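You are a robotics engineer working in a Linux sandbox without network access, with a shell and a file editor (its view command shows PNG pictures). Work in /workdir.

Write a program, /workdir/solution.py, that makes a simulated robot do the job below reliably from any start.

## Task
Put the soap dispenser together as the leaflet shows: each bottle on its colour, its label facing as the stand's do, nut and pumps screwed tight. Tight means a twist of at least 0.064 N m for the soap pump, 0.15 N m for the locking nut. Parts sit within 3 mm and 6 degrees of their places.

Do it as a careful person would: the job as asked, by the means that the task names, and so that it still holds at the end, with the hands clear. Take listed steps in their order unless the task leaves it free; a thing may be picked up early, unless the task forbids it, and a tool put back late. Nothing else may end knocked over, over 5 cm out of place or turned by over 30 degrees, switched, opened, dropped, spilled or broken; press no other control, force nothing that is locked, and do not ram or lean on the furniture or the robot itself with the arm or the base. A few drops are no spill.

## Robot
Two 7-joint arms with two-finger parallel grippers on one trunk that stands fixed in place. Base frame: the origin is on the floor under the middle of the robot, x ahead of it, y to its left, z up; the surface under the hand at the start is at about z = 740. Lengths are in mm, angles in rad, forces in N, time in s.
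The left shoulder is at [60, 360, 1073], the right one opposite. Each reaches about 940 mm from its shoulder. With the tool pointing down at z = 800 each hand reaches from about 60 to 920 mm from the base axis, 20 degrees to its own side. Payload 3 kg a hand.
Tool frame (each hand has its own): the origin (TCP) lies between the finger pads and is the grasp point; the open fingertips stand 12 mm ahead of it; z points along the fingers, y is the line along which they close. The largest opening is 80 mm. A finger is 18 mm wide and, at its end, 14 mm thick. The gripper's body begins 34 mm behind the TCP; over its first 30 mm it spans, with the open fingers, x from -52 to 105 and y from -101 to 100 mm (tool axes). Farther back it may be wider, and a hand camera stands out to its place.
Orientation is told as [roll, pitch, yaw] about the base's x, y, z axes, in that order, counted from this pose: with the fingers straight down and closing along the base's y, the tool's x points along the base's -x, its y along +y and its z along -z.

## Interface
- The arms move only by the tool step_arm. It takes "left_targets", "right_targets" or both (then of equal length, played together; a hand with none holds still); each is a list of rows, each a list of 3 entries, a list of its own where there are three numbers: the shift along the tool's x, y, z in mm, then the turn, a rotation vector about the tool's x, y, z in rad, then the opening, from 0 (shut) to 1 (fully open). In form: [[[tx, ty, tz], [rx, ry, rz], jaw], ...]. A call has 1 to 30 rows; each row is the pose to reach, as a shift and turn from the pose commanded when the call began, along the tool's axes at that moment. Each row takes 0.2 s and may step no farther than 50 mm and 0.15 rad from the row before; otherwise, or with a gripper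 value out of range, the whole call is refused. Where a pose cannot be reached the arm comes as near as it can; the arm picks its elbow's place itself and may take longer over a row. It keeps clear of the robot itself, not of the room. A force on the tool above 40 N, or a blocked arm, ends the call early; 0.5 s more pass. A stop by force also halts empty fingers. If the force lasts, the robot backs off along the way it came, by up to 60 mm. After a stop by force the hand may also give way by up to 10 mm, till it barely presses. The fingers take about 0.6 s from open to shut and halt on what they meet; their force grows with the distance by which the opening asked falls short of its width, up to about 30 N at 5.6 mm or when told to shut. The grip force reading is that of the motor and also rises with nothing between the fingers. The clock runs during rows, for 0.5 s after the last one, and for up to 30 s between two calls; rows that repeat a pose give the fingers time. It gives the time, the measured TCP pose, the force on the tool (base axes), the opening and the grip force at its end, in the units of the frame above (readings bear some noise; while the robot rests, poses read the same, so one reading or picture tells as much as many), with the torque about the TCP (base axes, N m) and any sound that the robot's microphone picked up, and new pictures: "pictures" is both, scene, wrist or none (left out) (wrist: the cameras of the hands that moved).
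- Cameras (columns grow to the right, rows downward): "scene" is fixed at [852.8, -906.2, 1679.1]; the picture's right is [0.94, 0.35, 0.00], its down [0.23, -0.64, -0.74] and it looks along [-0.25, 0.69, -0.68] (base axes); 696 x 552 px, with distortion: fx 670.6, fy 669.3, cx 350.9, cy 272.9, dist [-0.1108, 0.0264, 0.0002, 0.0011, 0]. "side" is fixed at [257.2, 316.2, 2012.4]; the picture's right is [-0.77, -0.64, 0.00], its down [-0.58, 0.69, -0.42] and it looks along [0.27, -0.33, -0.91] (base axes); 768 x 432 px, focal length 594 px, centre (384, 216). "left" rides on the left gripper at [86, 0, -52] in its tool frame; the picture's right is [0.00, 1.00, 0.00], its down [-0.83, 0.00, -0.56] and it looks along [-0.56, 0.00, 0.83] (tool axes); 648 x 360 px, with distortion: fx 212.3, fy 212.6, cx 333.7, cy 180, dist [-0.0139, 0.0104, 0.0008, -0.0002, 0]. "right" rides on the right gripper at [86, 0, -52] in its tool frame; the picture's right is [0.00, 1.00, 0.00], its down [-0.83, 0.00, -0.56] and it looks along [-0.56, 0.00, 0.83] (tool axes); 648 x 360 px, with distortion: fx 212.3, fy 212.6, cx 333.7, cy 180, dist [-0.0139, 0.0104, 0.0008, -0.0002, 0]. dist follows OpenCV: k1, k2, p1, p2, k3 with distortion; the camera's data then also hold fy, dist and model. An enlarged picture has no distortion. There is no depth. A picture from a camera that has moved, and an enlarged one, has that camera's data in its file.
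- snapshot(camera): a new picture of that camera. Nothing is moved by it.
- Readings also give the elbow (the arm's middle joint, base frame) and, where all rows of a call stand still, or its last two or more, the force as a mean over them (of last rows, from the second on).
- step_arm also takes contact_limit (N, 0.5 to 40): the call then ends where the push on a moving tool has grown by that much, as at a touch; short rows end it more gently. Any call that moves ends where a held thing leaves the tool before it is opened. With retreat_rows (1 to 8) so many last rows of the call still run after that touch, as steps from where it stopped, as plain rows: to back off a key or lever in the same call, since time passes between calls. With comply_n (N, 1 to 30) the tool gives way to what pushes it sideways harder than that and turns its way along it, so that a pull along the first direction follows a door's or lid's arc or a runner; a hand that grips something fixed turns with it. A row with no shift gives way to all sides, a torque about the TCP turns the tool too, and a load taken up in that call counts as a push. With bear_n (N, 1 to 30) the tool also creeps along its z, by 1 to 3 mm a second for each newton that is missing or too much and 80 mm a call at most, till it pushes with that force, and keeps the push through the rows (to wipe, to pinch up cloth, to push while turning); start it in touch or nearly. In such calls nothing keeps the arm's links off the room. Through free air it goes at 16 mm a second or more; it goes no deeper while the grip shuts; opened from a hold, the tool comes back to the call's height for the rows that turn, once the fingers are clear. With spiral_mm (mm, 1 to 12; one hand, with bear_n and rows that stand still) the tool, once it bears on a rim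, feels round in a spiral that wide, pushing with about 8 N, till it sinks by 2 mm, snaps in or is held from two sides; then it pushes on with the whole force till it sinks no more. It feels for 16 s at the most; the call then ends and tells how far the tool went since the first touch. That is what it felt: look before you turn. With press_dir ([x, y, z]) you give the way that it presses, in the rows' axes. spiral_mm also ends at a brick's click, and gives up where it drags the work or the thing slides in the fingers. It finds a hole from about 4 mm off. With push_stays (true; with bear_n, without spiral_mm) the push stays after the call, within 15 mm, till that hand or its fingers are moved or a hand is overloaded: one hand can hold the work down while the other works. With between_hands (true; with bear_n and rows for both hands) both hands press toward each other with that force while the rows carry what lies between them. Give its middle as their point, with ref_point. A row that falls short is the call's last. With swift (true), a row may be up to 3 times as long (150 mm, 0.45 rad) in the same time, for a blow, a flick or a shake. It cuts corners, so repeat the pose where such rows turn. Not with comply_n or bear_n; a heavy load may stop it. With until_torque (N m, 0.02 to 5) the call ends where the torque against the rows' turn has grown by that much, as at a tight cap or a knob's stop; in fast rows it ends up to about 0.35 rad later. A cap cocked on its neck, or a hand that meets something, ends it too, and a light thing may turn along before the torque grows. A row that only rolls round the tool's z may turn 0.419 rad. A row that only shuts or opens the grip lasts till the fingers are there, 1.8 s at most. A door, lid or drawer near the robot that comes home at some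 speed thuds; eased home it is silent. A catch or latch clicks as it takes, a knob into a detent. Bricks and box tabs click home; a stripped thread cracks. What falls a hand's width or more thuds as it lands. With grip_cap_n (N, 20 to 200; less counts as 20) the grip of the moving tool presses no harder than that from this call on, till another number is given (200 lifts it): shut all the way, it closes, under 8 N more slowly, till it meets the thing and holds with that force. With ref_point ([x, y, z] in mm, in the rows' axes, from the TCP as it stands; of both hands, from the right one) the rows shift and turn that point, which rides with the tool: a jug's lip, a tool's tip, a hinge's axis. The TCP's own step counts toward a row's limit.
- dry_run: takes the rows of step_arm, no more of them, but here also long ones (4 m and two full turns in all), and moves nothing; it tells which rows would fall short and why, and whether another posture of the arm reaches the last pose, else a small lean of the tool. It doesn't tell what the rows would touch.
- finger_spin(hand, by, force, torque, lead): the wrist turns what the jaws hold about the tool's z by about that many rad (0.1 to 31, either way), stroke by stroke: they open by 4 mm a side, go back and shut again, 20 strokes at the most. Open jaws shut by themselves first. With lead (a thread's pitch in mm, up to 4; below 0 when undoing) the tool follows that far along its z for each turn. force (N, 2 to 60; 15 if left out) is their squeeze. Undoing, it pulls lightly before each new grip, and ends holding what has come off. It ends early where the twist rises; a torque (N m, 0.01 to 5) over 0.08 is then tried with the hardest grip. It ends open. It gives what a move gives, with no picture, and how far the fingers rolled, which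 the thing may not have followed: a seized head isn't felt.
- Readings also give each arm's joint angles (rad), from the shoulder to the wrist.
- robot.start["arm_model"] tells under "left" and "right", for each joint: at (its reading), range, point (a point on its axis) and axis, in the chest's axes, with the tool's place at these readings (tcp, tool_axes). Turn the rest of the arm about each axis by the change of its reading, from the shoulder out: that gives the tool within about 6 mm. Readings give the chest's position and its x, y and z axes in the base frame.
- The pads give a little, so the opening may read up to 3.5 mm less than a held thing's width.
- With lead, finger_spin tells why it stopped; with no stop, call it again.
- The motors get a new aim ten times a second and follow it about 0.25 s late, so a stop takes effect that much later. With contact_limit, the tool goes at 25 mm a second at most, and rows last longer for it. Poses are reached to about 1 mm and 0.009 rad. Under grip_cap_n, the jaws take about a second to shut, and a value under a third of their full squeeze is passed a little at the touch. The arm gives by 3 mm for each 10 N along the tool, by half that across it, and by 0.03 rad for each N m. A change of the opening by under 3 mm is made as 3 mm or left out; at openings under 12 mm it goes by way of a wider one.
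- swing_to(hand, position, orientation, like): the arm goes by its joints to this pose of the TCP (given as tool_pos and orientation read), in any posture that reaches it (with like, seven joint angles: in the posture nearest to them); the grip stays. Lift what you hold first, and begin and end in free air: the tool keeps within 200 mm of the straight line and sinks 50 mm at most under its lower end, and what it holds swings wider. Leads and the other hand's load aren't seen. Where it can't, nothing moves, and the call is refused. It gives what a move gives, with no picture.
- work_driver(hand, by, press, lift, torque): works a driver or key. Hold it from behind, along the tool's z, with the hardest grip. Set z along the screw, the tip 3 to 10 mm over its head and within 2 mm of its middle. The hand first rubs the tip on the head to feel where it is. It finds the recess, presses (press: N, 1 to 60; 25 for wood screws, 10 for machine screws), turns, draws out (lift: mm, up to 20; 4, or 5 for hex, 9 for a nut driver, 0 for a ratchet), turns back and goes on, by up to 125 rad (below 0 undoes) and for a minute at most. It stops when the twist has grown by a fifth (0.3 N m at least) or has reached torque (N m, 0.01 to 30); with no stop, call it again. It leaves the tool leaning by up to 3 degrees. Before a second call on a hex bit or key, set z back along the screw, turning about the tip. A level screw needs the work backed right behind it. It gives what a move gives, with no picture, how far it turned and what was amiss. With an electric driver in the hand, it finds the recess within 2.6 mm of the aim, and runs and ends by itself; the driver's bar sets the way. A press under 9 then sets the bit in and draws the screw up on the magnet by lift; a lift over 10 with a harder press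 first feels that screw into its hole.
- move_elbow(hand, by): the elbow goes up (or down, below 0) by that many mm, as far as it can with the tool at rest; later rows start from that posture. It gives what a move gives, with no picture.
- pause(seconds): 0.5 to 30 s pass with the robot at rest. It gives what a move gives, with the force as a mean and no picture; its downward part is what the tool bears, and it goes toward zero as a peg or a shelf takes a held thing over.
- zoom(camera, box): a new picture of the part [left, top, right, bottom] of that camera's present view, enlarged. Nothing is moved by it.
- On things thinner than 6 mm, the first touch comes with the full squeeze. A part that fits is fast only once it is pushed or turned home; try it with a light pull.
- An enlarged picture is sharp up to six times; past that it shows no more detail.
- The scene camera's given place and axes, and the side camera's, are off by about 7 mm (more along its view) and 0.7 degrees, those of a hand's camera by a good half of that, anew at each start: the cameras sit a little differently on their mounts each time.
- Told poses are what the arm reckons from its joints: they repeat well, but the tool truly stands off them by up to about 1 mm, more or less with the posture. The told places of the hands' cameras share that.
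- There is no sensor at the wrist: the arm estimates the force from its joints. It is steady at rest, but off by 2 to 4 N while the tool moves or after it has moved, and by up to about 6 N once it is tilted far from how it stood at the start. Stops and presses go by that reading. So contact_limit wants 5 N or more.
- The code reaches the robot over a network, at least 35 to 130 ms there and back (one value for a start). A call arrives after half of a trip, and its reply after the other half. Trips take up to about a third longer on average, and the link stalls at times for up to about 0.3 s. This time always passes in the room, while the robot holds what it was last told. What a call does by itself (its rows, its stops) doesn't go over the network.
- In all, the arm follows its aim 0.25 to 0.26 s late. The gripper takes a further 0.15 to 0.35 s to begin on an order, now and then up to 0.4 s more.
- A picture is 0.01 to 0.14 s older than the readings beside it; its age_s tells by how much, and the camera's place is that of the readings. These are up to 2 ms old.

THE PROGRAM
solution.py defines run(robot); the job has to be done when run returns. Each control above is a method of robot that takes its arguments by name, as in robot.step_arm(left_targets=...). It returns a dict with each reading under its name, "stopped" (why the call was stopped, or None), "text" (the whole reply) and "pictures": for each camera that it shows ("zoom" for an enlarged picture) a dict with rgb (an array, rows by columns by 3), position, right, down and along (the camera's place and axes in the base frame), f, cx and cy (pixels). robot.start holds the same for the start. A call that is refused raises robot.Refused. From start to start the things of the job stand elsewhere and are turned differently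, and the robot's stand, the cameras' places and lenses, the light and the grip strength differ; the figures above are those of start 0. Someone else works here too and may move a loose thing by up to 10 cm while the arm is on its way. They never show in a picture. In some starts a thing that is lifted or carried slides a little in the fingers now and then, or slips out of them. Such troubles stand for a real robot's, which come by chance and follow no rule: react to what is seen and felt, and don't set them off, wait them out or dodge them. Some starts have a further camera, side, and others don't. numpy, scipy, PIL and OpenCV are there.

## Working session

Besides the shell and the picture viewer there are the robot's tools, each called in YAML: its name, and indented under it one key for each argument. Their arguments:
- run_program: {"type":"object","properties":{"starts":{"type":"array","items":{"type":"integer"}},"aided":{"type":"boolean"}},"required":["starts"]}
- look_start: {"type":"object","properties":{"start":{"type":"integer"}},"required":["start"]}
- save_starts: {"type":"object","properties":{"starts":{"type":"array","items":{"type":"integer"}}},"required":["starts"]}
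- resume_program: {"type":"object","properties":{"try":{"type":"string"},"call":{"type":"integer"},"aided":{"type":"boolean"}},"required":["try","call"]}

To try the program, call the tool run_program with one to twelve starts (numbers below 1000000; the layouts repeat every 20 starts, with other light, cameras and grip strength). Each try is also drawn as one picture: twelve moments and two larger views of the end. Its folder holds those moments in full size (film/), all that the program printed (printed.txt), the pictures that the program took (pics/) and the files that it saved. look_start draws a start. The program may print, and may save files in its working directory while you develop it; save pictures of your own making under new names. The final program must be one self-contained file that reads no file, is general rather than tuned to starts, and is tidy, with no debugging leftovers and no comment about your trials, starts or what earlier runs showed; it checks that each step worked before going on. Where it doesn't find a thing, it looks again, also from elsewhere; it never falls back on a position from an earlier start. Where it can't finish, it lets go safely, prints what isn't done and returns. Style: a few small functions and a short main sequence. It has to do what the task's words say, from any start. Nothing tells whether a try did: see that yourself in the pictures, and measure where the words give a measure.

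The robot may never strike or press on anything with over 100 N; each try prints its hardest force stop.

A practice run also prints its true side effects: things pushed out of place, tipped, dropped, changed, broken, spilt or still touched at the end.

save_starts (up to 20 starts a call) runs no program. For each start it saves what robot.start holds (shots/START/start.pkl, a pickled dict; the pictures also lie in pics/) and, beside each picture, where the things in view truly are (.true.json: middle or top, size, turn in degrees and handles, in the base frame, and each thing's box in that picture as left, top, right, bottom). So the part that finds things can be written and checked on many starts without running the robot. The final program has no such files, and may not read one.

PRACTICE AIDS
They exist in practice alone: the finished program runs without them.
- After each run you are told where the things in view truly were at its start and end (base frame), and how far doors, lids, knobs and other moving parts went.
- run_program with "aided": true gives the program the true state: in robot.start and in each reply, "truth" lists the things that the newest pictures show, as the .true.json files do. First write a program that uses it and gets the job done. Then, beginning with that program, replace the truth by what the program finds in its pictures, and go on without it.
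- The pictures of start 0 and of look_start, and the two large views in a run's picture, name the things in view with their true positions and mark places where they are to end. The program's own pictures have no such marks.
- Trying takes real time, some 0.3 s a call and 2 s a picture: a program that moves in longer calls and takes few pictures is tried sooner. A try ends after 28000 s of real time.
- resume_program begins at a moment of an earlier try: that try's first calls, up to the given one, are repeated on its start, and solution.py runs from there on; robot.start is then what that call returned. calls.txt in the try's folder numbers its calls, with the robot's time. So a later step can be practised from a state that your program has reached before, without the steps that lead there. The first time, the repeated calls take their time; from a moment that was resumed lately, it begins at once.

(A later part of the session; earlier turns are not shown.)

```bash
cd /workdir && cat src/c_*.py
```

```text
# ---------------------------------------------------------------- seeing

def ramp(value, no, yes):
    return np.clip(2 * (value - no) / (yes - no) - 1, -1, 1)


def disc(size):
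    return cv2.getStructuringElement(cv2.MORPH_ELLIPSE, (size, size))


def blot(grey):
    """How much darker a patch is than what lies round it on all sides."""
    grey = cv2.morphologyEx(np.minimum(grey, -0.4), cv2.MORPH_OPEN, disc(5))
    lines = np.ones((1, 61)), np.ones((61, 1)), np.eye(43), np.eye(43)[::-1]
    return np.sort([cv2.morphologyEx(grey, cv2.MORPH_CLOSE, np.uint8(line)) for line in lines], 0)[:2].mean(0) - grey


def told_pose(picture):
    return pose(picture["position"], turn_of(np.c_[picture["right"], picture["down"], picture["along"]]))


class View:
    """An enlarged picture from a hand's camera."""

    def __init__(self, picture, arm, wide):
        self.rgb, self.arm, self.hand, self.wide = picture["rgb"], arm, arm.bodies(), wide
        self.f, self.centre = picture["f"], np.array([picture["cx"], picture["cy"]]) - 0.5
        self.told = told_pose(picture)

    @property
    def T(self):
        return self.told @ self.arm.mount

    def project(self, local):
        return self.f * local[..., :2] / np.maximum(local[..., 2:], 1) + self.centre

    def shows(self, pixels):
        inside = (pixels > 1) & (pixels < np.array(self.rgb.shape[1::-1]) - 2)
        return inside[..., 0] & inside[..., 1]

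    def sees(self, points, bodies):
        eye = self.T[:3, 3]
        seen = self.shows(self.project(carry(inverse(self.T), points)))
        if seen.any():
            seen[seen] = first_hit(eye, points[seen] - eye, [*bodies, *self.hand]) > 1
        return seen

    def colours(self, points, bodies):
        pixels = self.project(carry(inverse(self.T), points[self.sees(points, bodies)]))
        return self.rgb[tuple(np.round(pixels).astype(int).T[::-1])].astype(float)

    @cached_property
    def likeness(self):
        """For each look, how much each pixel has it, from -1 to 1. The pale table top serves as white."""
        rgb = cv2.GaussianBlur(self.rgb.astype(np.float32), (0, 0), 0.8) + 1
        palest = rgb.min(2)
        low, high = np.percentile(palest, (65, 92))
        rgb /= np.median(rgb[(palest >= low) & (palest <= high)], axis=0)
        hue, strength, value = cv2.split(cv2.cvtColor(rgb, cv2.COLOR_RGB2HSV))
        grey = np.log(rgb.mean(2))

        def tinted(first, last, least):
            return np.minimum(ramp(np.minimum(hue - first, last - hue), -3, 3), ramp(strength, least - 0.08, least + 0.08))

        looks = {colour: tinted(*bounds) for colour, bounds in HUES.items()}
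        streak = np.minimum(ramp(cv2.morphologyEx(grey, cv2.MORPH_TOPHAT, disc(9)), 0.03, 0.2), ramp(strength, 0.36, 0.26))
        looks.update(
            paint=np.max(list(looks.values()), 0), wood=tinted(20, 40, 0.35), plain=ramp(strength, 0.25, 0.08),
            brass=cv2.morphologyEx(tinted(33, 55, 0.35), cv2.MORPH_CLOSE, disc(7)),
            paper=np.minimum(tinted(10, 50, 0.16), ramp(strength, 0.5, 0.4)),
            dark=np.minimum(ramp(blot(grey), 0, 0.45), ramp(strength, 0.55, 0.4)),
            streak=cv2.dilate(np.minimum(streak, ramp(value, 0.3, 0.6)), disc(3)),
            edge=ramp(cv2.morphologyEx(grey, cv2.MORPH_GRADIENT, disc(5)), 0.05, 0.3))
        return {look: cv2.GaussianBlur(image, (0, 0), 1).astype(np.float16) for look, image in looks.items()}

    def depths(self, bodies):
        """The depth of the known bodies at every fourth pixel; what lies beyond them all is left out."""
        rows, columns = (np.arange(2, size, 4) for size in self.rgb.shape[:2])
        rays = (grid(columns, rows, self.f) - (*self.centre, 0)) / self.f @ self.T[:3, :3].T
        depths = first_hit(self.T[:3, 3], rays, [*bodies, *self.hand], 0.5).reshape(len(columns), -1).T
        return np.nan_to_num(depths, posinf=0) if bodies else depths

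    def edges_near(self, pixels, across, spread, shading):
        """How far across each contour point an edge lies, and how sure that is."""
        stride = max(0.5, spread / 4)
        steps = stride * np.arange(-14, 15)
        (left, top), (right, bottom) = np.maximum(0, [pixels.min(0) - 18 * stride, pixels.max(0) + 18 * stride]).astype(int)
        image = cv2.GaussianBlur(np.sqrt(np.float32(self.rgb[top:bottom, left:right])), (0, 0), max(0.7, stride))
        lines = pixels[:, None] - (left, top) + steps[:, None] * across[:, None]
        beside = (1 + stride) * across[:, None, ::-1] * (1, -1)
        profile = sum(cv2.remap(image, np.float32(lines + k * beside), None, cv2.INTER_LINEAR, None, cv2.BORDER_REPLICATE)
                      for k in (-1, 0, 1)) / 3
        change = profile[:, 4:] - profile[:, :-4]
        grey = change.mean(2, keepdims=True)
        energy = length(2 * (change - grey) + shading * grey) ** 2
        peak = (energy[:, 1:-1] >= energy[:, 2:]) & (energy[:, 1:-1] > energy[:, :-2])
        strength = peak * (energy / (energy + 4))[:, 1:-1] * np.exp(-0.5 * (steps[3:-3] / spread) ** 2)
        total = strength.sum(1)
        return strength @ steps[3:-3] / (total + 1e-9), total / (total + 0.15)


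def align(shape, views, placed, slack, spreads, others=()):
    """Least-squares values, each within about its slack, that lay the shape's edges on the pictures' edges.

    placed(values, view) gives the poses of the shape and the camera. Also tells the share of edges that show.
    """
    values, share = np.zeros(len(slack)), 0
    for spread in spreads:
        normal, pull, found = np.diag(1 / np.square(slack)), -values / np.square(slack), []
        for view in views:
            T, camera = np.broadcast_arrays(*placed(values + 1e-4 * np.eye(len(slack) + 1)[:, 1:], view))
            relative, eye = inverse(camera) @ T, camera[0, :3, 3]
            points, tangents = shape.contour(point(inverse(T[0]), eye))
            seen = view.sees(carry(view.T @ relative[0], points), [(view.T @ relative[0], shape.solids), *others])
            if seen.sum() < 8:
                continue
            local = carry(relative, points[seen])
            pixels = view.project(local)
            across = unit(view.project(local[0] + 0.1 * tangents[seen] @ relative[0, :3, :3].T) - pixels[0])[:, ::-1] * (1, -1)
            sigma = max(1.0, spread * view.f / np.median(local[0, :, 2]))
            offset, sure = view.edges_near(pixels[0], across, sigma, shape.shading)
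            slope = ((pixels[1:] - pixels[0]) * across).sum(2) / 1e-4
            normal += slope * sure @ slope.T / sigma ** 2
            pull += slope * sure @ offset / sigma ** 2
            found.extend(sure)
        values += np.linalg.solve(normal, pull)
        share = sum(found) / (len(found) + 10)
    return values, share


def calibrate(stand, views, arms):
    """Fit the stand's place and each camera's place on its mount to all pictures at once."""
    def mount(values, arm):
        own = values[..., 6 * arms.index(arm) + 6:]
        return arm.mount @ pose(own[..., :3], own[..., 3:6])

    def placed(values, view):
        return nudged(stand, values[..., :6]), view.told @ mount(values, view.arm)

    slack = [5, 5, 0.02, 1e-5, 1e-5, 0.03] + [3, 3, 5, 0.01, 0.01, 0.01] * len(arms)
    values, share = align(STAND, views, placed, slack, np.geomspace(12, 0.4, 24))
    for arm in arms:
        arm.mount = mount(values, arm)
    return nudged(stand, values[:6]), share


def fit(shape, T, views, others, slack=(5, 5, 5, 0.2, 0.2, 0.2), spreads=(3, 2, 2, 1.4, 1, 0.7, 0.5, 0.4)):
    """The pose near T that suits the pictures best, and the share of the edges that show there."""
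    views = [view for view in views if view.sees(carry(T, shape.rims[0]), []).any()]
    values, share = align(shape, views, lambda step, view: (nudged(T, step, shape.middle), view.T), slack, spreads, others)
    return nudged(T, values, shape.middle), share


def shown(shape, T, views, others, spread=0.4):
    """The share of a shape's edges that show where this pose puts them."""
    return fit(shape, T, views, others, [1e-3] * 6, [spread])[1]


def by_mark(shape, T, views, others):
    """Of the poses with the same outline, the one whose mark shows best, and by how much it beats the next."""
    mark, sign, scores = shape.mark, np.sign(shape.mark.paler), []
    for turned in T @ mark.turns:
        total, count = 0, 0.3
        for view in views:
            squarely = unit(point(inverse(turned), view.T[:3, 3]) - mark.points.mean(0)) @ mark.facing
            if squarely > 0.2:
                samples = [view.colours(carry(turned, points), others) for points in (mark.points, mark.around)]
                if len(samples[0]) > 0.4 * len(mark.points) and len(samples[1]) > 2:
                    inner, outer = (np.log(sign * (sign * rgb).min(1) + 8) for rgb in samples)
                    contrast, weight = inner.mean() - outer.mean() - sign * outer.std(), squarely * (0.3 if view.wide else 1)
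                    total, count = total + weight * ramp(contrast, 0, mark.paler), count + weight
        scores.append(total / count)
    return T @ mark.turns[np.argmax(scores)], np.diff(np.sort(scores))[-1]


def by_nozzle(T, views, others):
    """A pump's pose, spun to where the edges of its nozzle show best."""
    views = [view for view in views if view.sees(carry(T, outline(rod(18, 111, 111))[0]), others).any()]
    shares = np.array([shown(NOZZLE, turned, views, others, 0.6) for turned in T @ NOZZLE.rests])
    best = NOZZLE.rests[shares.argmax()]
    offsets = turn_of(inverse(best) @ NOZZLE.rests)[:, 2]
    return T @ best @ spun(Z, np.average(offsets, weights=(abs(offsets) < 0.25) * (shares ** 8 + 1e-12)))


def orient(shape, T, views, others):
    if shape is PUMP:
        return by_nozzle(T, views, others), 1
    return by_mark(shape, T, views, others) if shape.mark else (T, 1)


class Evidence:
    """What several views say about the look of points that no known body hides."""

    def __init__(self, views, bodies):
        self.bodies = bodies
        self.sights = [(view, inverse(view.T), view.depths(bodies)) for view in views if view.wide]

    def at(self, look, points):
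        total, count, listed = 0, 0, points.reshape(-1, 3)
        for view, T, depths in self.sights:
            local = carry(T, listed)
            pixels = view.project(local)
            seen = view.shows(pixels)
            column, row = (pixels.T * seen + 0.5).astype(int)
            seen &= local[:, 2] < depths[row // 4, column // 4]
            total, count = total + seen * view.likeness[look][row, column].astype(np.float32), count + seen
        total[count == 0] = -3 * (distance(listed[count == 0], self.bodies) < 0)
        return (total / (count + 1.5)).reshape(points.shape[:-1])

    def of(self, shape, T):
        return np.mean([self.at(look, carry(T, points)).mean(-1) for look, points in shape.looks.items()], 0)


def apart(points, scores, gap, count):
    """Indices of the best points, none within gap of a better one."""
    order, chosen = np.argsort(-scores)[:20000], []
    while len(order) and len(chosen) < count:
        chosen.append(order[0])
        order = order[length(points[order] - points[order[0]]) > gap]
    return chosen


def guesses(shape, evidence, spots, count=4):
    """The likeliest distinct poses of a shape whose middle is at one of the spots, by random hill climbing."""
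    random = np.random.default_rng(0)
    spots = spots[apart(spots, evidence.at(next(iter(shape.looks)), spots), 7, 400 if shape.flat else 120)]
    T = (pose(spots)[:, None] @ shape.rests @ pose(np.negative(shape.middle))).reshape(-1, 4, 4)
    ends = np.vstack(list(shape.looks.values()))[[0, -1]]
    turn = 1 / length(ends - shape.middle).max()
    scale = np.array([1, 1, 0, 0, 0, turn] if shape.flat else [1, 1, 1, 1.5 * turn, 1.5 * turn, 1.5 * turn])
    score = evidence.of(shape, T)
    for keep, stride in ((60, 6), (30, 4), (16, 2.5), (8, 1.5), (count, 0.8)):
        T = T[apart(carry(T, ends).reshape(-1, 6), score, 22, keep)]
        for _ in range(5):
            steps = random.normal(0, stride, (len(T), 16, 6)) * scale * np.linspace(0, 1, 16)[:, None]
            trials = nudged(T[:, None], steps, shape.middle)
            scores = evidence.of(shape, trials)
            T, score = trials[range(len(T)), scores.argmax(1)], scores.max(1)
    return T[np.argsort(-score)]


def find(shape, views, spots, others):
    """The best pose of a shape among the spots, and a score from -1 to 1."""
    evidence = Evidence(views, others)
    slack = (5, 5, 1, 0.003, 0.003, 0.1) if shape.flat else (3, 3, 3, 0.3, 0.3, 0.3)

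    def rated(T):
        T, share = fit(shape, T, views, others, slack)
        return (evidence.of(shape, T) + 2 * share - 1) / 2, T

    score, T = max(map(rated, guesses(shape, evidence, spots)), key=lambda found: found[0])
    if shape is NUT:
        rests = pose(point(T, NUT.middle)) @ NUT.rests @ pose(np.negative(NUT.middle))
        score, T = max(map(rated, rests), key=lambda found: found[0])
    return T, score
```

```bash
cd /workdir && cat src/d_*.py src/e_*.py
```

```text
# ---------------------------------------------------------------- kinematics

class Chain:
    """Forward and inverse kinematics of one arm, for batches of postures."""

    def __init__(self, model, chest):
        self.zero = np.array(model["at"])
        self.low, self.high = np.array(model["range"]).T
        self.points = carry(chest, np.array(model["point"] + [model["tcp"]]))
        self.axes = unit(np.array(model["axis"])) @ chest[:3, :3].T
        self.tool = chest[:3, :3] @ Rotation.from_matrix(np.array(model["tool_axes"]).T).as_matrix()

    def forward(self, q):
        """The tool's poses, and the joints' points and axes."""
        R, at = np.tile(np.eye(3), (len(q), 1, 1)), np.tile(self.points[0], (len(q), 1))
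        points, axes = [], []
        for axis, link, angle in zip(self.axes, np.diff(self.points, axis=0), (q - self.zero).T[..., None, None]):
            points.append(at)
            axes.append(R @ axis)
            K = np.cross(np.eye(3), axis)
            R = R @ (np.eye(3) + np.sin(angle) * K + (1 - np.cos(angle)) * (K @ K))
            at = at + R @ link
        T = np.tile(np.eye(4), (len(q), 1, 1))
        T[:, :3, :3], T[:, :3, 3] = R @ self.tool, at
        return T, np.stack(points, 1), np.stack(axes, 1)

    def follow(self, q, goals, steps=8, relax=0.0):
        """The postures that q leads to at the goals, and their room to the joints' ends (below 0: out of reach)."""
        low = np.maximum(self.low, [-9, -9, -9, 0.62, -9, -9, -9])
        high = np.minimum(self.high, [9, 9, 9, 9, 9, 2.6, 9])
        for step in range(steps + 1):
            T, points, axes = self.forward(q)
            turn = np.cross(T[:, :3, :3], goals[:, :3, :3], axis=1).sum(2) / 2
            facing = (T[:, :3, :3] * goals[:, :3, :3]).sum((1, 2)) > 1
            error = np.c_[(goals[:, :3, 3] - T[:, :3, 3]) / 300, np.where(facing[:, None], turn, unit(turn))]
            if step == steps:
                return q, np.where(length(error) < 0.004, np.minimum(q - low, high - q).min(1), -length(error))
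            J = np.concatenate([np.cross(axes, T[:, None, :3, 3] - points) / 300, axes], 2)
            ease = np.exp(3 * (low - q)) - np.exp(3 * (q - high)) - 0.15 * q * [0, 0, 1, 0, 0.3, 0, 0]
            ease *= relax * (step < steps - 4)
            error -= np.einsum("nji,nj->ni", J, ease)
            move = ease + (J @ np.linalg.solve(np.swapaxes(J, 1, 2) @ J + 0.003 * np.eye(6), error[..., None]))[..., 0]
            q = np.clip(q + move / np.maximum(1, abs(move).max(1) / 0.5)[:, None], low, high)

    def solve(self, goals):
        """A roomy, elbow-up posture for each goal."""
        way = goals[:, :3, 3] - 150 * goals[:, :3, 2] - self.points[0]
        bearing, sense = np.arctan2(way[:, 1], way[:, 0]), self.axes[0, 2]
        heading = np.arctan2(-goals[:, 1, 0] - goals[:, 0, 1], goals[:, 1, 1] - goals[:, 0, 0])
        middle = (self.low[6] + self.high[6]) / 2
        seed = np.tile([0, 0.3, 0, 2.0, 0, 0.9, 0.0], (len(goals), 1))
        seed[:, 0] = sense * bearing
        seed[:, 6] = middle + wrapped(sense * (bearing - heading) - middle)
        q, room = self.follow(seed, goals, 20, 0.5)
        for elbow in (0.9, -0.9):
            cramped = np.flatnonzero(room < 0.3)
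            other, more = self.follow(seed[cramped] + [elbow, 0.3, -elbow, 0, 0, 0, 0], goals[cramped], 20, 0.5)
            better = more > room[cramped]
            q[cramped[better]], room[cramped[better]] = other[better], more[better]
        return q, room

    def wound(self, q):
        """How far the wrist stands clockwise of the middle of its range."""
        return (q[..., 6] - (self.low[6] + self.high[6]) / 2) * (self.axes[6] @ self.tool[:, 2])

    def forearm(self, q):
        """Points from the elbow to the wrist."""
        points = self.forward(q)[1]
        return np.linspace(points[:, 3], points[:, 4], 6, axis=1)


# ---------------------------------------------------------------- planning

TABLE = 740
CLEAR = TABLE + 195     # a height above everything but the leaflet
BLOCKED = 100           # what a pose costs at least if it touches something or is out of reach
LEEWAY = np.array([5, 9, 3, 0.14, 0.17, 0.14])      # how far the open hand may stand off a grip


def balls(prisms, small=2.0, step=7):
    """Balls (x, y, z, radius) that line prisms."""
    found = []
    for x, y, z0, z1, a, b, r in prisms:
        half = np.array([a, b, (z1 - z0) / 2])
        radius = min(max(r, small), half.min())
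        cells = grid(*(np.linspace(-1, 1, int(np.ceil(2 * h / max(step, radius))) + 1) for h in half - radius))
        centres = cells[abs(cells).max(1) == 1] * (half - radius) + (x, y, (z0 + z1) / 2)
        found.append(np.c_[centres, np.full(len(centres), radius)])
    return np.vstack(found)


FINGER_BALLS = balls(fingers(0), 1, 9)
HAND_BALLS = np.r_[FINGER_BALLS, balls([block(20, 101, -42, -34)], 4, 11), balls(HAND[1:3], 3, 14),
                   balls([HAND[0], *HAND[3:]], 20)]


def hand_balls(T, opening, load=None):
    """The centres and radii of the balls of a hand and its load (in the tool's frame), for a batch of poses."""
    own = HAND_BALLS
    if load:
        extra = balls(load[1], 4, 14)
        own = np.r_[own, np.c_[carry(load[0], extra[:, :3]), extra[:, 3]]]
    side = np.sign(own[:, 1]) * (np.arange(len(own)) < len(FINGER_BALLS))
    return carry(T, own[:, :3] + np.multiply.outer(opening, np.outer(side / 2, Y))), own[:, 3]


def risk(centres, radii, bodies, rises=(0,)):
    """A cost for each set of balls that grows as they near bodies, there or on their way straight up."""
    cost, (x, y, z) = np.zeros(len(centres)), np.float32(np.moveaxis(centres, -1, 0)).copy()
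    reach = np.float32(radii + 15)
    for T, prisms in bodies:
        corners = carry(T, np.vstack([grid((u - a, u + a), (v - b, v + b), ends) for u, v, *ends, a, b, _ in prisms]))
        low, high, gap = corners.min(0), corners.max(0), np.full(len(centres), 15.0)
        sets, near = np.nonzero((x > low[0] - reach) & (x < high[0] + reach) & (y > low[1] - reach) & (y < high[1] + reach)
                                & (z < high[2] + reach) & (cost < 4 * BLOCKED)[:, None])
        for rise in rises:
            gaps = distance(centres[sets, near] + rise * Z, [(T, prisms)]) - radii[near]
            np.minimum.at(gap, sets, gaps)
            sets, near = sets[gap[sets] > -8], near[gap[sets] > -8]
        cost += (3 if prisms is GROUND else 10) * (1 / gap.clip(1) - 1 / 15) + (gap < 1) * (BLOCKED + 20 * (1 - gap))
    return cost


def hand_risk(T, opening, bodies):
    opening, cost = np.broadcast_to(opening, len(T)), np.full(len(T), np.inf)
    downward = np.flatnonzero(T[:, 2, 2] < -0.25)
    for some in np.array_split(downward, len(downward) // 400 + 1):
        cost[some] = risk(*hand_balls(T[some], opening[some]), bodies, (0, 10, 22, 40, 70)) + 2 * (1 + T[some, 2, 2])
    return cost


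def posture_cost(arm, q, room, bodies):
    """What speaks against postures: joints near their ends, or a forearm near something."""
    cramp = np.where(room > 0.1, 0.6 / room.clip(0.1), BLOCKED + 10 + 3000 * (-room).clip(0))
    return cramp + risk(arm.chain.forearm(q), np.full(6, 75), bodies)


def reaching(arm, T, cost, bodies, count=150):
    """The costs of the cheapest tool poses with those of the arm's postures added, and these postures."""
    chosen = np.argsort(cost)[:min(count, (cost < 4 * BLOCKED).sum())]
    total, q = np.full(len(T), np.inf), np.zeros((len(T), 7))
    q[chosen], room = arm.chain.solve(T[chosen])
    total[chosen] = cost[chosen] + posture_cost(arm, q[chosen], room, bodies)
    return total, q


@dataclass
class Grip:
    T: np.ndarray       # the tool's pose in the part's frame
    width: float
    cost: float
    firm: bool          # whether it holds the part truly enough to fit it
    off: np.ndarray = field(default_factory=lambda: np.zeros(6))    # how the open hand stands off T
    spare: float = 9    # how much wider than needed it opens

    @property
    def opening(self):
        return self.width + self.spare + 2 * abs(self.off[1])

    @property
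    def taking(self):
        return self.T @ pose(self.off[:3], self.off[3:]) if self.off.any() else self.T

    def holding(self, taking):
        """The tool's pose in the part's frame once the shutting fingers have drawn the part straight."""
        off = inverse(self.T) @ taking
        return self.T @ pose(off[:3, 3] * (1, 0, 1), turn_of(off) * Y)


def side_grips(height, width, back, spins, tilts, cost=0.0, firm=True, skews=0):
    """Grips across a part's axis, with the tool tilted away from that axis."""
    tools = pose(height * Z) @ attitudes(spins, np.add(tilts, 180), skews) @ pose(-back * Z)
    return [Grip(T, width, cost, firm) for T in tools]


def grips(shape, T):
    """All the ways to hold a part that has this pose."""
    up = T[2, :3]
    level = ROUND + np.degrees(np.arctan2(up[1], up[0]))
    slant = np.outer((-1, 1), (8, 20, 35, 45, 55, 65, 75, 90, 105, 115, 125, 135)).ravel()
    if shape is BAR:
        return [Grip(pose(y * Y) @ grip.T, 51.5, abs(y) / 10, True, np.r_[aside * Y, 0, 0, 0])
                for y in (0, -31, 31, -85, 85) for aside in (-9, 0, 9) for grip in side_grips(15.5, 0, 0, (90, 270), 0)]
    if shape is NUT:
        return (side_grips(7.5, 24, 7.5, level, 0) + side_grips(7.5, 24, 7.5, level, slant, 2)
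                + side_grips(12, 24, 7.5, level, slant[abs(slant) < 40], 3))
    if shape is PUMP:
        collar = side_grips(85, 30, 4.5, level, 0) + side_grips(85, 30, 4.5, level, slant, 1)
        if up[2] > 0.7:
            return collar
        lengthwise = [grip for skew in (0, -15, 15, -28, 28) for grip in
                      side_grips(95.5, 41 + abs(skew) / 4, 16.5, level, (-90, 90), 3 + abs(skew) / 5, False, 90 + skew)]
        tube = [grip for height in (63, 46, 28, 10) for skew in (0, -25, 25) for grip in
                side_grips(height, 5 + abs(skew) / 3, 8, level[::12], slant, 8 + abs(skew) / 6 - height / 20, False, skew)]
        return collar + lengthwise + tube
    return (side_grips(90, 42, 4, ROUND[::6], 0) + side_grips(113, 22, 3, level, 0, 5)
            + [grip for height in (90, 78, 50, 20, 6) for grip in side_grips(height, 42, 4, ROUND[::6], slant, 2 + abs(height - 78) / 20)])


def taking_costs(part, options, bodies, arms):
    """For each arm, what it costs to take the part by each of the grips, and its postures there."""
    tools = part.T @ [grip.taking for grip in options]
    cost = hand_risk(tools, [grip.opening for grip in options], [*bodies, part.body]) + 4 * abs(tools[:, 2, 1])
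    cost += [grip.cost + 2 * np.square(grip.off / LEEWAY).sum() for grip in options]
    for failed in part.failures:
        cost += 10 * np.exp(-np.square((tools - failed) / (0.6, 0.6, 0.6, 15)).sum((1, 2)))
    return map(np.array, zip(*(reaching(arm, tools, cost, bodies) for arm in arms)))


def eased(part, options, bodies, arms):
    """Grips that are a little off the best of these, so as to get at a part in a tight spot."""
    random = np.random.default_rng(len(part.failures))

    def varied(grip, stride):
        step = random.normal(0, stride, 7)
        return replace(grip, off=np.clip(grip.off + step[:6] * LEEWAY, -LEEWAY, LEEWAY), spare=np.clip(grip.spare + 6 * step[6], 3, 14))

    families = [[grip] for grip in options]
    for keep, stride in ((24, 0.5), (18, 0.4), (12, 0.3), (8, 0.2), (6, 0.15), (4, 0.1), (4, 0)):
        cost, _ = taking_costs(part, sum(families, []), bodies, arms)
        cost = cost.min(0).reshape(len(families), -1)
        options = [families[i][cost[i].argmin()] for i in np.argsort(cost.min(1))[:keep]]
        families = [[varied(grip, size) for size in np.linspace(0, 1.4 * stride, 360 // keep)] for grip in options]
    return options


@dataclass
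class Move:
    arm: "Arm"
    grip: Grip
    goal: np.ndarray        # where the part is to stand
    postures: tuple         # the arm's, as it takes the part and as it sets it down
    cost: float


def access(part, bodies, arms):
    """What it costs at least to take a part, up to the cost of a blocked grip."""
    return min(next(taking_costs(part, grips(part.shape, part.T), bodies, arms)).min(), BLOCKED)


def plan_move(part, goals, bodies, arms, fitting):
    """The cheapest way to take a part and set it at one of the goals, or None."""
    options = [grip for grip in grips(part.shape, part.T)
               if (grip.firm or not fitting) and (goals[:, 2, :3] @ grip.T[:3, 2]).min(initial=0) < -0.25]
    if not options:
        return None
    costs, starts = taking_costs(part, options, bodies, arms)
    if costs.min() > 16 and not fitting:
        options = eased(part, options, bodies, arms)
        costs, starts = taking_costs(part, options, bodies, arms)
    chosen = np.argsort(costs.min(0))[:np.clip((costs.min(0) < BLOCKED).sum(), 1, 1500 // len(goals))]
    which, where = grid(chosen, range(len(goals))).astype(int).T
    tools = np.vstack([goals @ options[i].holding(options[i].taking) for i in chosen])
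    setting = hand_risk(tools, [options[i].width + 9 for i in which], bodies)
    moves = []
    for arm, cost, start in zip(arms, costs, starts):
        total, end = reaching(arm, tools, cost[which] + setting, bodies)
        total += 0.3 * abs(start[which] - arm.joints).max(1) + 0.3 * abs(start[which] - end).max(1)
        best = total.argmin()
        moves.append(Move(arm, options[which[best]], goals[where[best]], (start[which[best]], end[best]), total[best]))
    return min((move for move in moves if move.cost < BLOCKED), key=lambda move: move.cost, default=None)


def resting_places(part, stand, bodies, upright):
    """Poses at free spots of the table where a part may be set down, upright or lying."""
    attitude = pose()
    if not upright:
        attitude = pose(turn=turn_of(part.T))
        attitude = spun(unit(np.cross(Z, attitude[:3, 2] + 1e-3 * X)), np.arcsin(attitude[2, 2].clip(-1, 1))) @ attitude
    attitude = attitude @ pose(np.negative(part.shape.middle))
    spots = np.r_[grid((-280, -260, -240), np.arange(-440, 441, 20), 0), grid(np.arange(-220, 0, 20), (-440, -400, 400, 440), 0)]
    spots = carry(stand, spots) * (1, 1, 0) + (TABLE - carry(attitude, part.shape.hull)[:, 2].min()) * Z
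    others = [body for body in bodies if body[1] is not GROUND]
    liking = distance(spots, others).clip(0, 160) - abs(spots[:, 0] - 520) / 8 - abs(spots[:, 1] - part.T[1, 3]) / 12
    places = (pose(spots[apart(spots, liking, 110, 4)])[:, None] @ attitudes(ROUND[::2]) @ attitude).reshape(-1, 4, 4)
    hulls = carry(places, part.shape.hull)
    return places[(distance(hulls, others).min(1) > 30) & (distance(hulls, [(stand, GROUND[1:])]).min(1) > 20)]


def way_up(arm, T, q, bodies):
    """The pose and posture by which the arm best comes to T from the clear height, or leaves it."""
    centres, radii = arm.balls(T)
    shifts = grid((0, -35, -70), (0, -45, 45), max(0, CLEAR - (centres[:, 2] - radii).min()))
    q, room = arm.chain.follow(np.tile(q, (len(shifts), 1)), pose(shifts) @ T, 14)
    cost = posture_cost(arm, q, room, bodies) + length(shifts[:, :2]) / 12
    cost += np.max([risk(*arm.balls(pose(share * shifts) @ T), bodies) for share in (0.2, 0.4, 0.6, 0.8, 1)], 0)
    return pose(shifts[cost.argmin()]) @ T, q[cost.argmin()]


def detour(arm, end, bodies):
    """No posture if the straight swing from the arm's posture to the end is clear, else one to swing through."""
    def cost(*postures):
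        q = np.vstack([np.linspace(a, b, 4 + int(6 * abs(b - a).max()))[1:] for a, b in zip(postures, postures[1:])])[:-1]
        tools = arm.chain.forward(q)[0]
        centres, radii = arm.balls(tools)
        sag = tools[[0, -1], 2, 3].min() - tools[:, 2, 3]
        return (risk(centres, radii + 8, bodies) + risk(arm.chain.forearm(q), np.full(6, 75), bodies) + sag.clip(0) / 5).max()

    if cost(arm.joints, end) < 5:
        return []
    middle = (arm.joints + end) / 2
    shifts = grid((0, -80, -160), 0, (50, 120, 200))
    vias, _ = arm.chain.follow(np.tile(middle, (len(shifts), 1)), pose(shifts) @ arm.chain.forward(middle[None])[0])
    return [vias[np.argmin([cost(arm.joints, via, end) for via in vias] + length(shifts) / 100)]]
```

```bash
cd /workdir && cat src/f_*.py src/g_*.py
```

```text
# ---------------------------------------------------------------- an arm

DOWN = spun(Y, np.pi)


class Mishap(Exception):
    """A step didn't go as it should."""


class Arm:
    def __init__(self, robot, readings, name):
        self.robot, self.readings, self.name, self.side = robot, readings, name, 1 if name == "left" else -1
        chest = pose(readings["chest position"], turn_of(np.transpose(readings["chest axes"])))
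        self.chain, self.lens = Chain(readings["arm_model"][name], chest), readings["pictures"][name]
        self.camera = inverse(self.T) @ told_pose(self.lens)
        self.mount = pose()     # how the camera truly stands off its told place
        self.aim, self.opening = self.T, 80     # as last asked for
        self.load = None        # what it holds: the pose in the tool's frame, and the prisms
        self.park = pose((330, 560 * self.side, 1080), -0.5 * self.side * Z) @ DOWN

    def read(self, name):
        return np.array(self.readings[f"{self.name}_{name}"], float)

    @property
    def T(self):
        return pose(self.read("tool_pos"), Rotation.from_euler("xyz", self.read("orientation")).as_rotvec()) @ DOWN

    @property
    def joints(self):
        return self.read("joint angles")

    @property
    def width(self):
        return float(self.read("grip_width"))

    @property
    def twist(self):
        return self.read("torque")[2]

    @property
    def wound(self):
        return self.chain.wound(self.joints)

    def bodies(self):
        return [(self.T, HAND + fingers(self.width))]

    def balls(self, T):
        return hand_balls(T, self.width, self.load)

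    def call(self, control, **arguments):
        try:
            reply = getattr(self.robot, control)(**arguments)
        except self.robot.Refused as refusal:
            raise Mishap(f"the {self.name} arm refused: {refusal}") from refusal
        self.readings.update(reply)
        return reply

    def step(self, rows, **options):
        """Play rows of shift, turn and opening; tells why they stopped early, if they did."""
        rows = [[np.float64(shift).tolist(), np.float64(turn).tolist(), min(float(opening) / 80, 1)] for shift, turn, opening in rows]
        stopped = self.call("step_arm", **{f"{self.name}_targets": rows}, **options)["stopped"]
        self.aim = self.aim @ pose(*rows[-1][:2])
        if stopped or "bear_n" in options or self.short_of(self.aim):
            self.aim = self.T
        return stopped

    def short_of(self, T):
        return length(self.T[:3, 3] - T[:3, 3]) > 3 or length(turn_of(inverse(self.T) @ T)) > 0.05

    def play(self, rows):
        if stopped := self.step(rows):
            raise Mishap(stopped)

    def gliding(self, T, stride):
        """Rows that lead straight to T by that many mm each."""
        way = inverse(self.aim) @ T
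        shift, turn = way[:3, 3], turn_of(way)
        count = min(int(max(length(shift) / stride, length(turn) / 0.12)) + 1, 30)
        return [(shift * i / count, turn * i / count, self.opening) for i in range(1, count + 1)]

    def rolling(self, angle, advance=0):
        """Rows that roll the tool clockwise about its axis and advance along it."""
        return [(share * advance * Z, share * angle * Z, self.opening) for share in np.linspace(0, 1, int(abs(angle) / 0.41) + 2)[1:]]

    def move(self, T, stride=30):
        self.play(self.gliding(T, stride))

    def feel(self, T, stride):
        """Go straight toward T as far as the first touch; tells whether there was one."""
        return self.step(self.gliding(T, stride), contact_limit=7)

    def lower(self, T, stride):
        """Feel down to T from straight above it."""
        self.move(pose((self.aim - T)[2, 3] * Z) @ T, 10)
        self.feel(T, stride)

    def swing(self, T, q):
        """Go by the joints; a wide swing is made in halves."""
        middle = (self.joints + q) / 2
        halfway = self.chain.forward(middle[None])[0][0]
        if length((halfway - (self.T + T) / 2)[:3, 3]) > 120:
            self.swing(halfway, middle)
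        orientation = Rotation.from_matrix((T @ DOWN)[:3, :3]).as_euler("xyz")
        reply = self.call("swing_to", hand=self.name, position=T[:3, 3].tolist(), orientation=orientation.tolist(), like=q.tolist())
        self.aim = self.T if reply["stopped"] or self.short_of(T) else T
        if reply["stopped"]:
            raise Mishap(reply["stopped"])

    def set_jaws(self, opening, **options):
        self.opening = opening
        self.step([(0 * Z, 0 * Z, opening)], **options)

    def regrip(self, back):
        """Let go, roll back by that angle and take hold again."""
        wide, rows = self.width + 10, self.rolling(-back)
        self.play([(0 * Z, 0 * Z, wide), *((shift, turn, wide) for shift, turn, _ in rows), rows[-1]])

    def picture(self, low, high, wide=False):
        size = self.lens["rgb"].shape[1::-1]
        box = np.r_[np.clip(low, 0, np.subtract(size, 30)), np.clip(high, 30, size)].astype(int).tolist()
        return View(self.call("zoom", camera=self.name, box=box)["pictures"]["zoom"], self, wide)

    def overview(self, tiled=False):
        """A wide view of what lies under the hand and, if asked, closer views of its quarters."""
        corner, quarter = np.array([self.lens["cx"] - 216, 0]), np.array([216, 120])
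        tiles = corner + quarter * grid((0, 1), (0, 1))[:4 * tiled]
        return [self.picture(corner, corner + 2 * quarter, True), *(self.picture(tile, tile + quarter) for tile in tiles)]

    def look(self, points, margin=12):
        """A view that just takes in the points."""
        local = carry(inverse(self.T @ self.camera @ self.mount), points)
        pixels = self.lens["f"] * local[:, :2] / local[:, 2:].clip(10) + (self.lens["cx"], self.lens["cy"])
        border = max(margin * self.lens["f"] / np.median(local[:, 2]), 20)
        return self.picture(pixels.min(0) - border, pixels.max(0) + border)


# ---------------------------------------------------------------- the bench

BOARD = TABLE + 10.6
STATIONS = ((-280, 60, 410, 0), (-200, 260, 410, 0), (20, 480, 410, -1.57), (40, 170, 410, -2.97), (-10, 110, 300, -1.57))
NEAR = pose(45 * Z)


@dataclass(eq=False)
class Part:
    name: str
    shape: Shape
    heights: tuple          # over the board, at which its middle is looked for
    T: np.ndarray = None    # as last seen
    seat: np.ndarray = None
    lost: bool = True
    failures: list = field(default_factory=list)    # the tool's poses in grips that failed

    @property
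    def body(self):
        return self.T, self.shape.solids

    @property
    def middle(self):
        return point(self.T, self.shape.middle)

    @property
    def hull(self):
        return carry(self.T, self.shape.hull)


class Bench:
    """What is known of the things on the table, and how the arms get about between them."""

    def __init__(self, robot):
        readings = dict(robot.start)
        self.arms = [Arm(robot, readings, name) for name in ("left", "right")]
        self.stand = pose((680, 0, BOARD))      # the middle of the work area, till the stand is found
        self.leaflet, self.bar = Part("leaflet", LEAFLET, (2,)), Part("locking bar", BAR, (15, 4))
        self.bottles = [Part(f"{colour} bottle", shape, (10, 21, 39, 50)) for colour, shape in BOTTLES.items()]
        self.nut = Part("locking nut", NUT, (-2, 7, 16))
        self.pumps = [Part("pump", PUMP, range(7, 100, 9)) for _ in PLACES]
        self.things = [self.leaflet, self.bar, *self.bottles, self.nut, *self.pumps]
        self.loose = [*self.bottles, self.bar, self.nut, *self.pumps]     # in the order in which they are fitted

    def bodies(self, *but):
        return [(self.stand, prisms) for prisms in (GROUND, RACK, FRAME)] + [
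            thing.body for thing in self.things if not thing.lost and thing not in but]

    def travel(self, arm, T, q, *but):
        """Swing the arm to a pose in free air, with the other arm out of the way."""
        other = self.arms[arm is self.arms[0]]
        if T is not arm.park:
            self.park(other)
        if arm.T[2, 3] < CLEAR - 20:
            self.rise(arm, 0, *but)
        for via in detour(arm, q, self.bodies(*but) + other.bodies()):
            arm.swing(arm.chain.forward(via[None])[0][0], via)
        arm.swing(T, q)

    def park(self, arm):
        if length(arm.T[:3, 3] - arm.park[:3, 3]) > 20:
            self.travel(arm, arm.park, arm.chain.solve(arm.park[None])[0][0])

    def hover(self, arm, T, q, *but):
        self.travel(arm, *way_up(arm, T, q, self.bodies(*but)), *but)

    def rise(self, arm, height, *but):
        if height:
            arm.move(pose(height * Z) @ arm.aim, 15)
        arm.move(way_up(arm, arm.aim, arm.joints, self.bodies(*but))[0])

    def visit(self, arm, eyes, yaws):
        """Bring the camera, with the tool pointing down, to the first of these places that it can; tells if it did."""
        tools = pose(eyes, np.multiply.outer(yaws, Z)) @ DOWN @ pose(-arm.camera[:3, 3])
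        cost, q = reaching(arm, tools, hand_risk(tools, arm.width, self.bodies()), self.bodies())
        for i in np.flatnonzero(cost < 6)[:1]:
            self.travel(arm, tools[i], q[i])
            return True
        return False

    def survey(self, tiled=True):
        """Yield views of the table from all round."""
        for arm in self.arms:
            for x, y, z, yaw in STATIONS:
                if self.visit(arm, carry(self.stand, grid((x, x - 50, x - 100), y * arm.side, z)), yaw * arm.side):
                    yield from arm.overview(tiled and z > 400)

    def look_round(self, centre):
        arm, views = self.arms[int(centre[1] < 0)], []
        for yaw in arm.side * np.array([0.8, -0.45, -1.7, -2.95, -4.2]):
            eyes = centre * (1, 1, 0) + carry(spun(Z, yaw), grid((-200, -140, -80, -30), 0, BOARD + 370))
            if self.visit(arm, eyes, yaw):
                views += [*arm.overview(), arm.look(centre[None], 130)]
        return views

    def look_from_front(self, part):
        arm = min(self.arms, key=lambda arm: length(arm.T[:3, 3] - part.middle))
        return [arm.look(part.hull)] if self.visit(arm, part.middle + grid(-200, 0, (210, 260)), 0) else []

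    def find_stand(self):
        for view in self.survey(tiled=False):
            evidence = Evidence([view], [])
            T = guesses(STAND, evidence, grid(np.arange(400, 950, 4), np.arange(-400, 400, 4), BOARD + 11), 2)[0]
            if evidence.of(STAND, T) > 0.2:
                self.stand = T
                return
        raise Mishap("the stand isn't to be seen")

    def spot(self, thing, views, reach=np.inf):
        """Look for a thing in the views, within reach of where it was; tells whether it is there."""
        step, others = {LEAFLET: 12, BAR: 4, NUT: 7}.get(thing.shape, 9), self.bodies(thing)
        heights = thing.heights if thing.T is None or thing.shape.flat else range(-2, 145, 9)
        spots = carry(self.stand, grid(np.arange(120 if thing is self.leaflet else -430, 300, step), np.arange(-600, 600, step), heights))
        if thing.T is not None:
            spots = spots[length((spots - thing.middle)[:, :2]) < reach]
            spots = spots[abs(distance(spots, others) - 30) < 29]
        T, score = find(thing.shape, views, spots, others) if len(spots) else (None, -1)
        if score > 0.08:
            thing.T, thing.lost = self.grounded(thing.shape, T), False
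        return not thing.lost

    def spot_at_seat(self, thing, views):
        """Tells whether a thing is at its seat, where others hide much of it."""
        if thing.seat is not None:
            T, share = fit(thing.shape, thing.seat @ pose(3 * Z), views, self.bodies(thing))
            if share > 0.5:
                thing.T, thing.lost = T, False
        return not thing.lost

    def grounded(self, shape, T):
        return pose(-min(0, distance(carry(T, shape.hull), [(self.stand, GROUND)]).min()) * Z) @ T

    def turn_right(self, thing, views):
        """Settle which way round a thing stands; tells how sure that is."""
        thing.T, sure = orient(thing.shape, thing.T, views, self.bodies(thing))
        return sure

    def take_stock(self):
        """Find everything; tells the places along the stand in the order of the bottles."""
        self.find_stand()
        views = list(self.survey())
        self.stand, share = calibrate(self.stand, [view for view in views if view.wide], self.arms)
        if share < 0.4:
            raise Mishap("the stand isn't seen clearly")
        for thing in self.things:
            self.spot(thing, views)
        for thing in [thing for thing in self.loose if not thing.lost and self.turn_right(thing, views) < 0.4]:
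            self.search(thing)
        evidence, paint = Evidence(views, []), grid((0, 6, 11), (-8, 0, 8), 11)
        return max(permutations(PLACES), key=lambda places: sum(
            evidence.at(colour, carry(self.stand, paint + y * Y)).sum() for colour, y in zip(HUES, places)))

    def search(self, thing):
        """Look for a thing round where it was last seen, then all over the table."""
        thing.lost = True
        views = [] if thing.T is None else self.look_round(thing.middle.clip(None, (np.inf, np.inf, BOARD + 60)))
        if not (views and (self.spot(thing, views, 200) or self.spot_at_seat(thing, views))):
            if not self.spot(thing, views := list(self.survey())):
                raise Mishap(f"the {thing.name} isn't to be seen")
        self.turn_right(thing, views)

    def refit(self, part, views):
        """Correct a part's pose by close views; it is lost unless the last one shows it about where it was."""
        slack = (3, 3, 1.5, 0.02, 0.02, 0.05) if part.shape.flat else (3, 3, 1.5, 0.06, 0.06, 0.1)
        T, _ = fit(part.shape, part.T, views, self.bodies(part), slack)
        part.lost = shown(part.shape, T, views[-1:], self.bodies(part)) < 0.33
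        if part.lost:
            raise Mishap(f"the {part.name} isn't where it was")
        part.T = self.grounded(part.shape, T)
```

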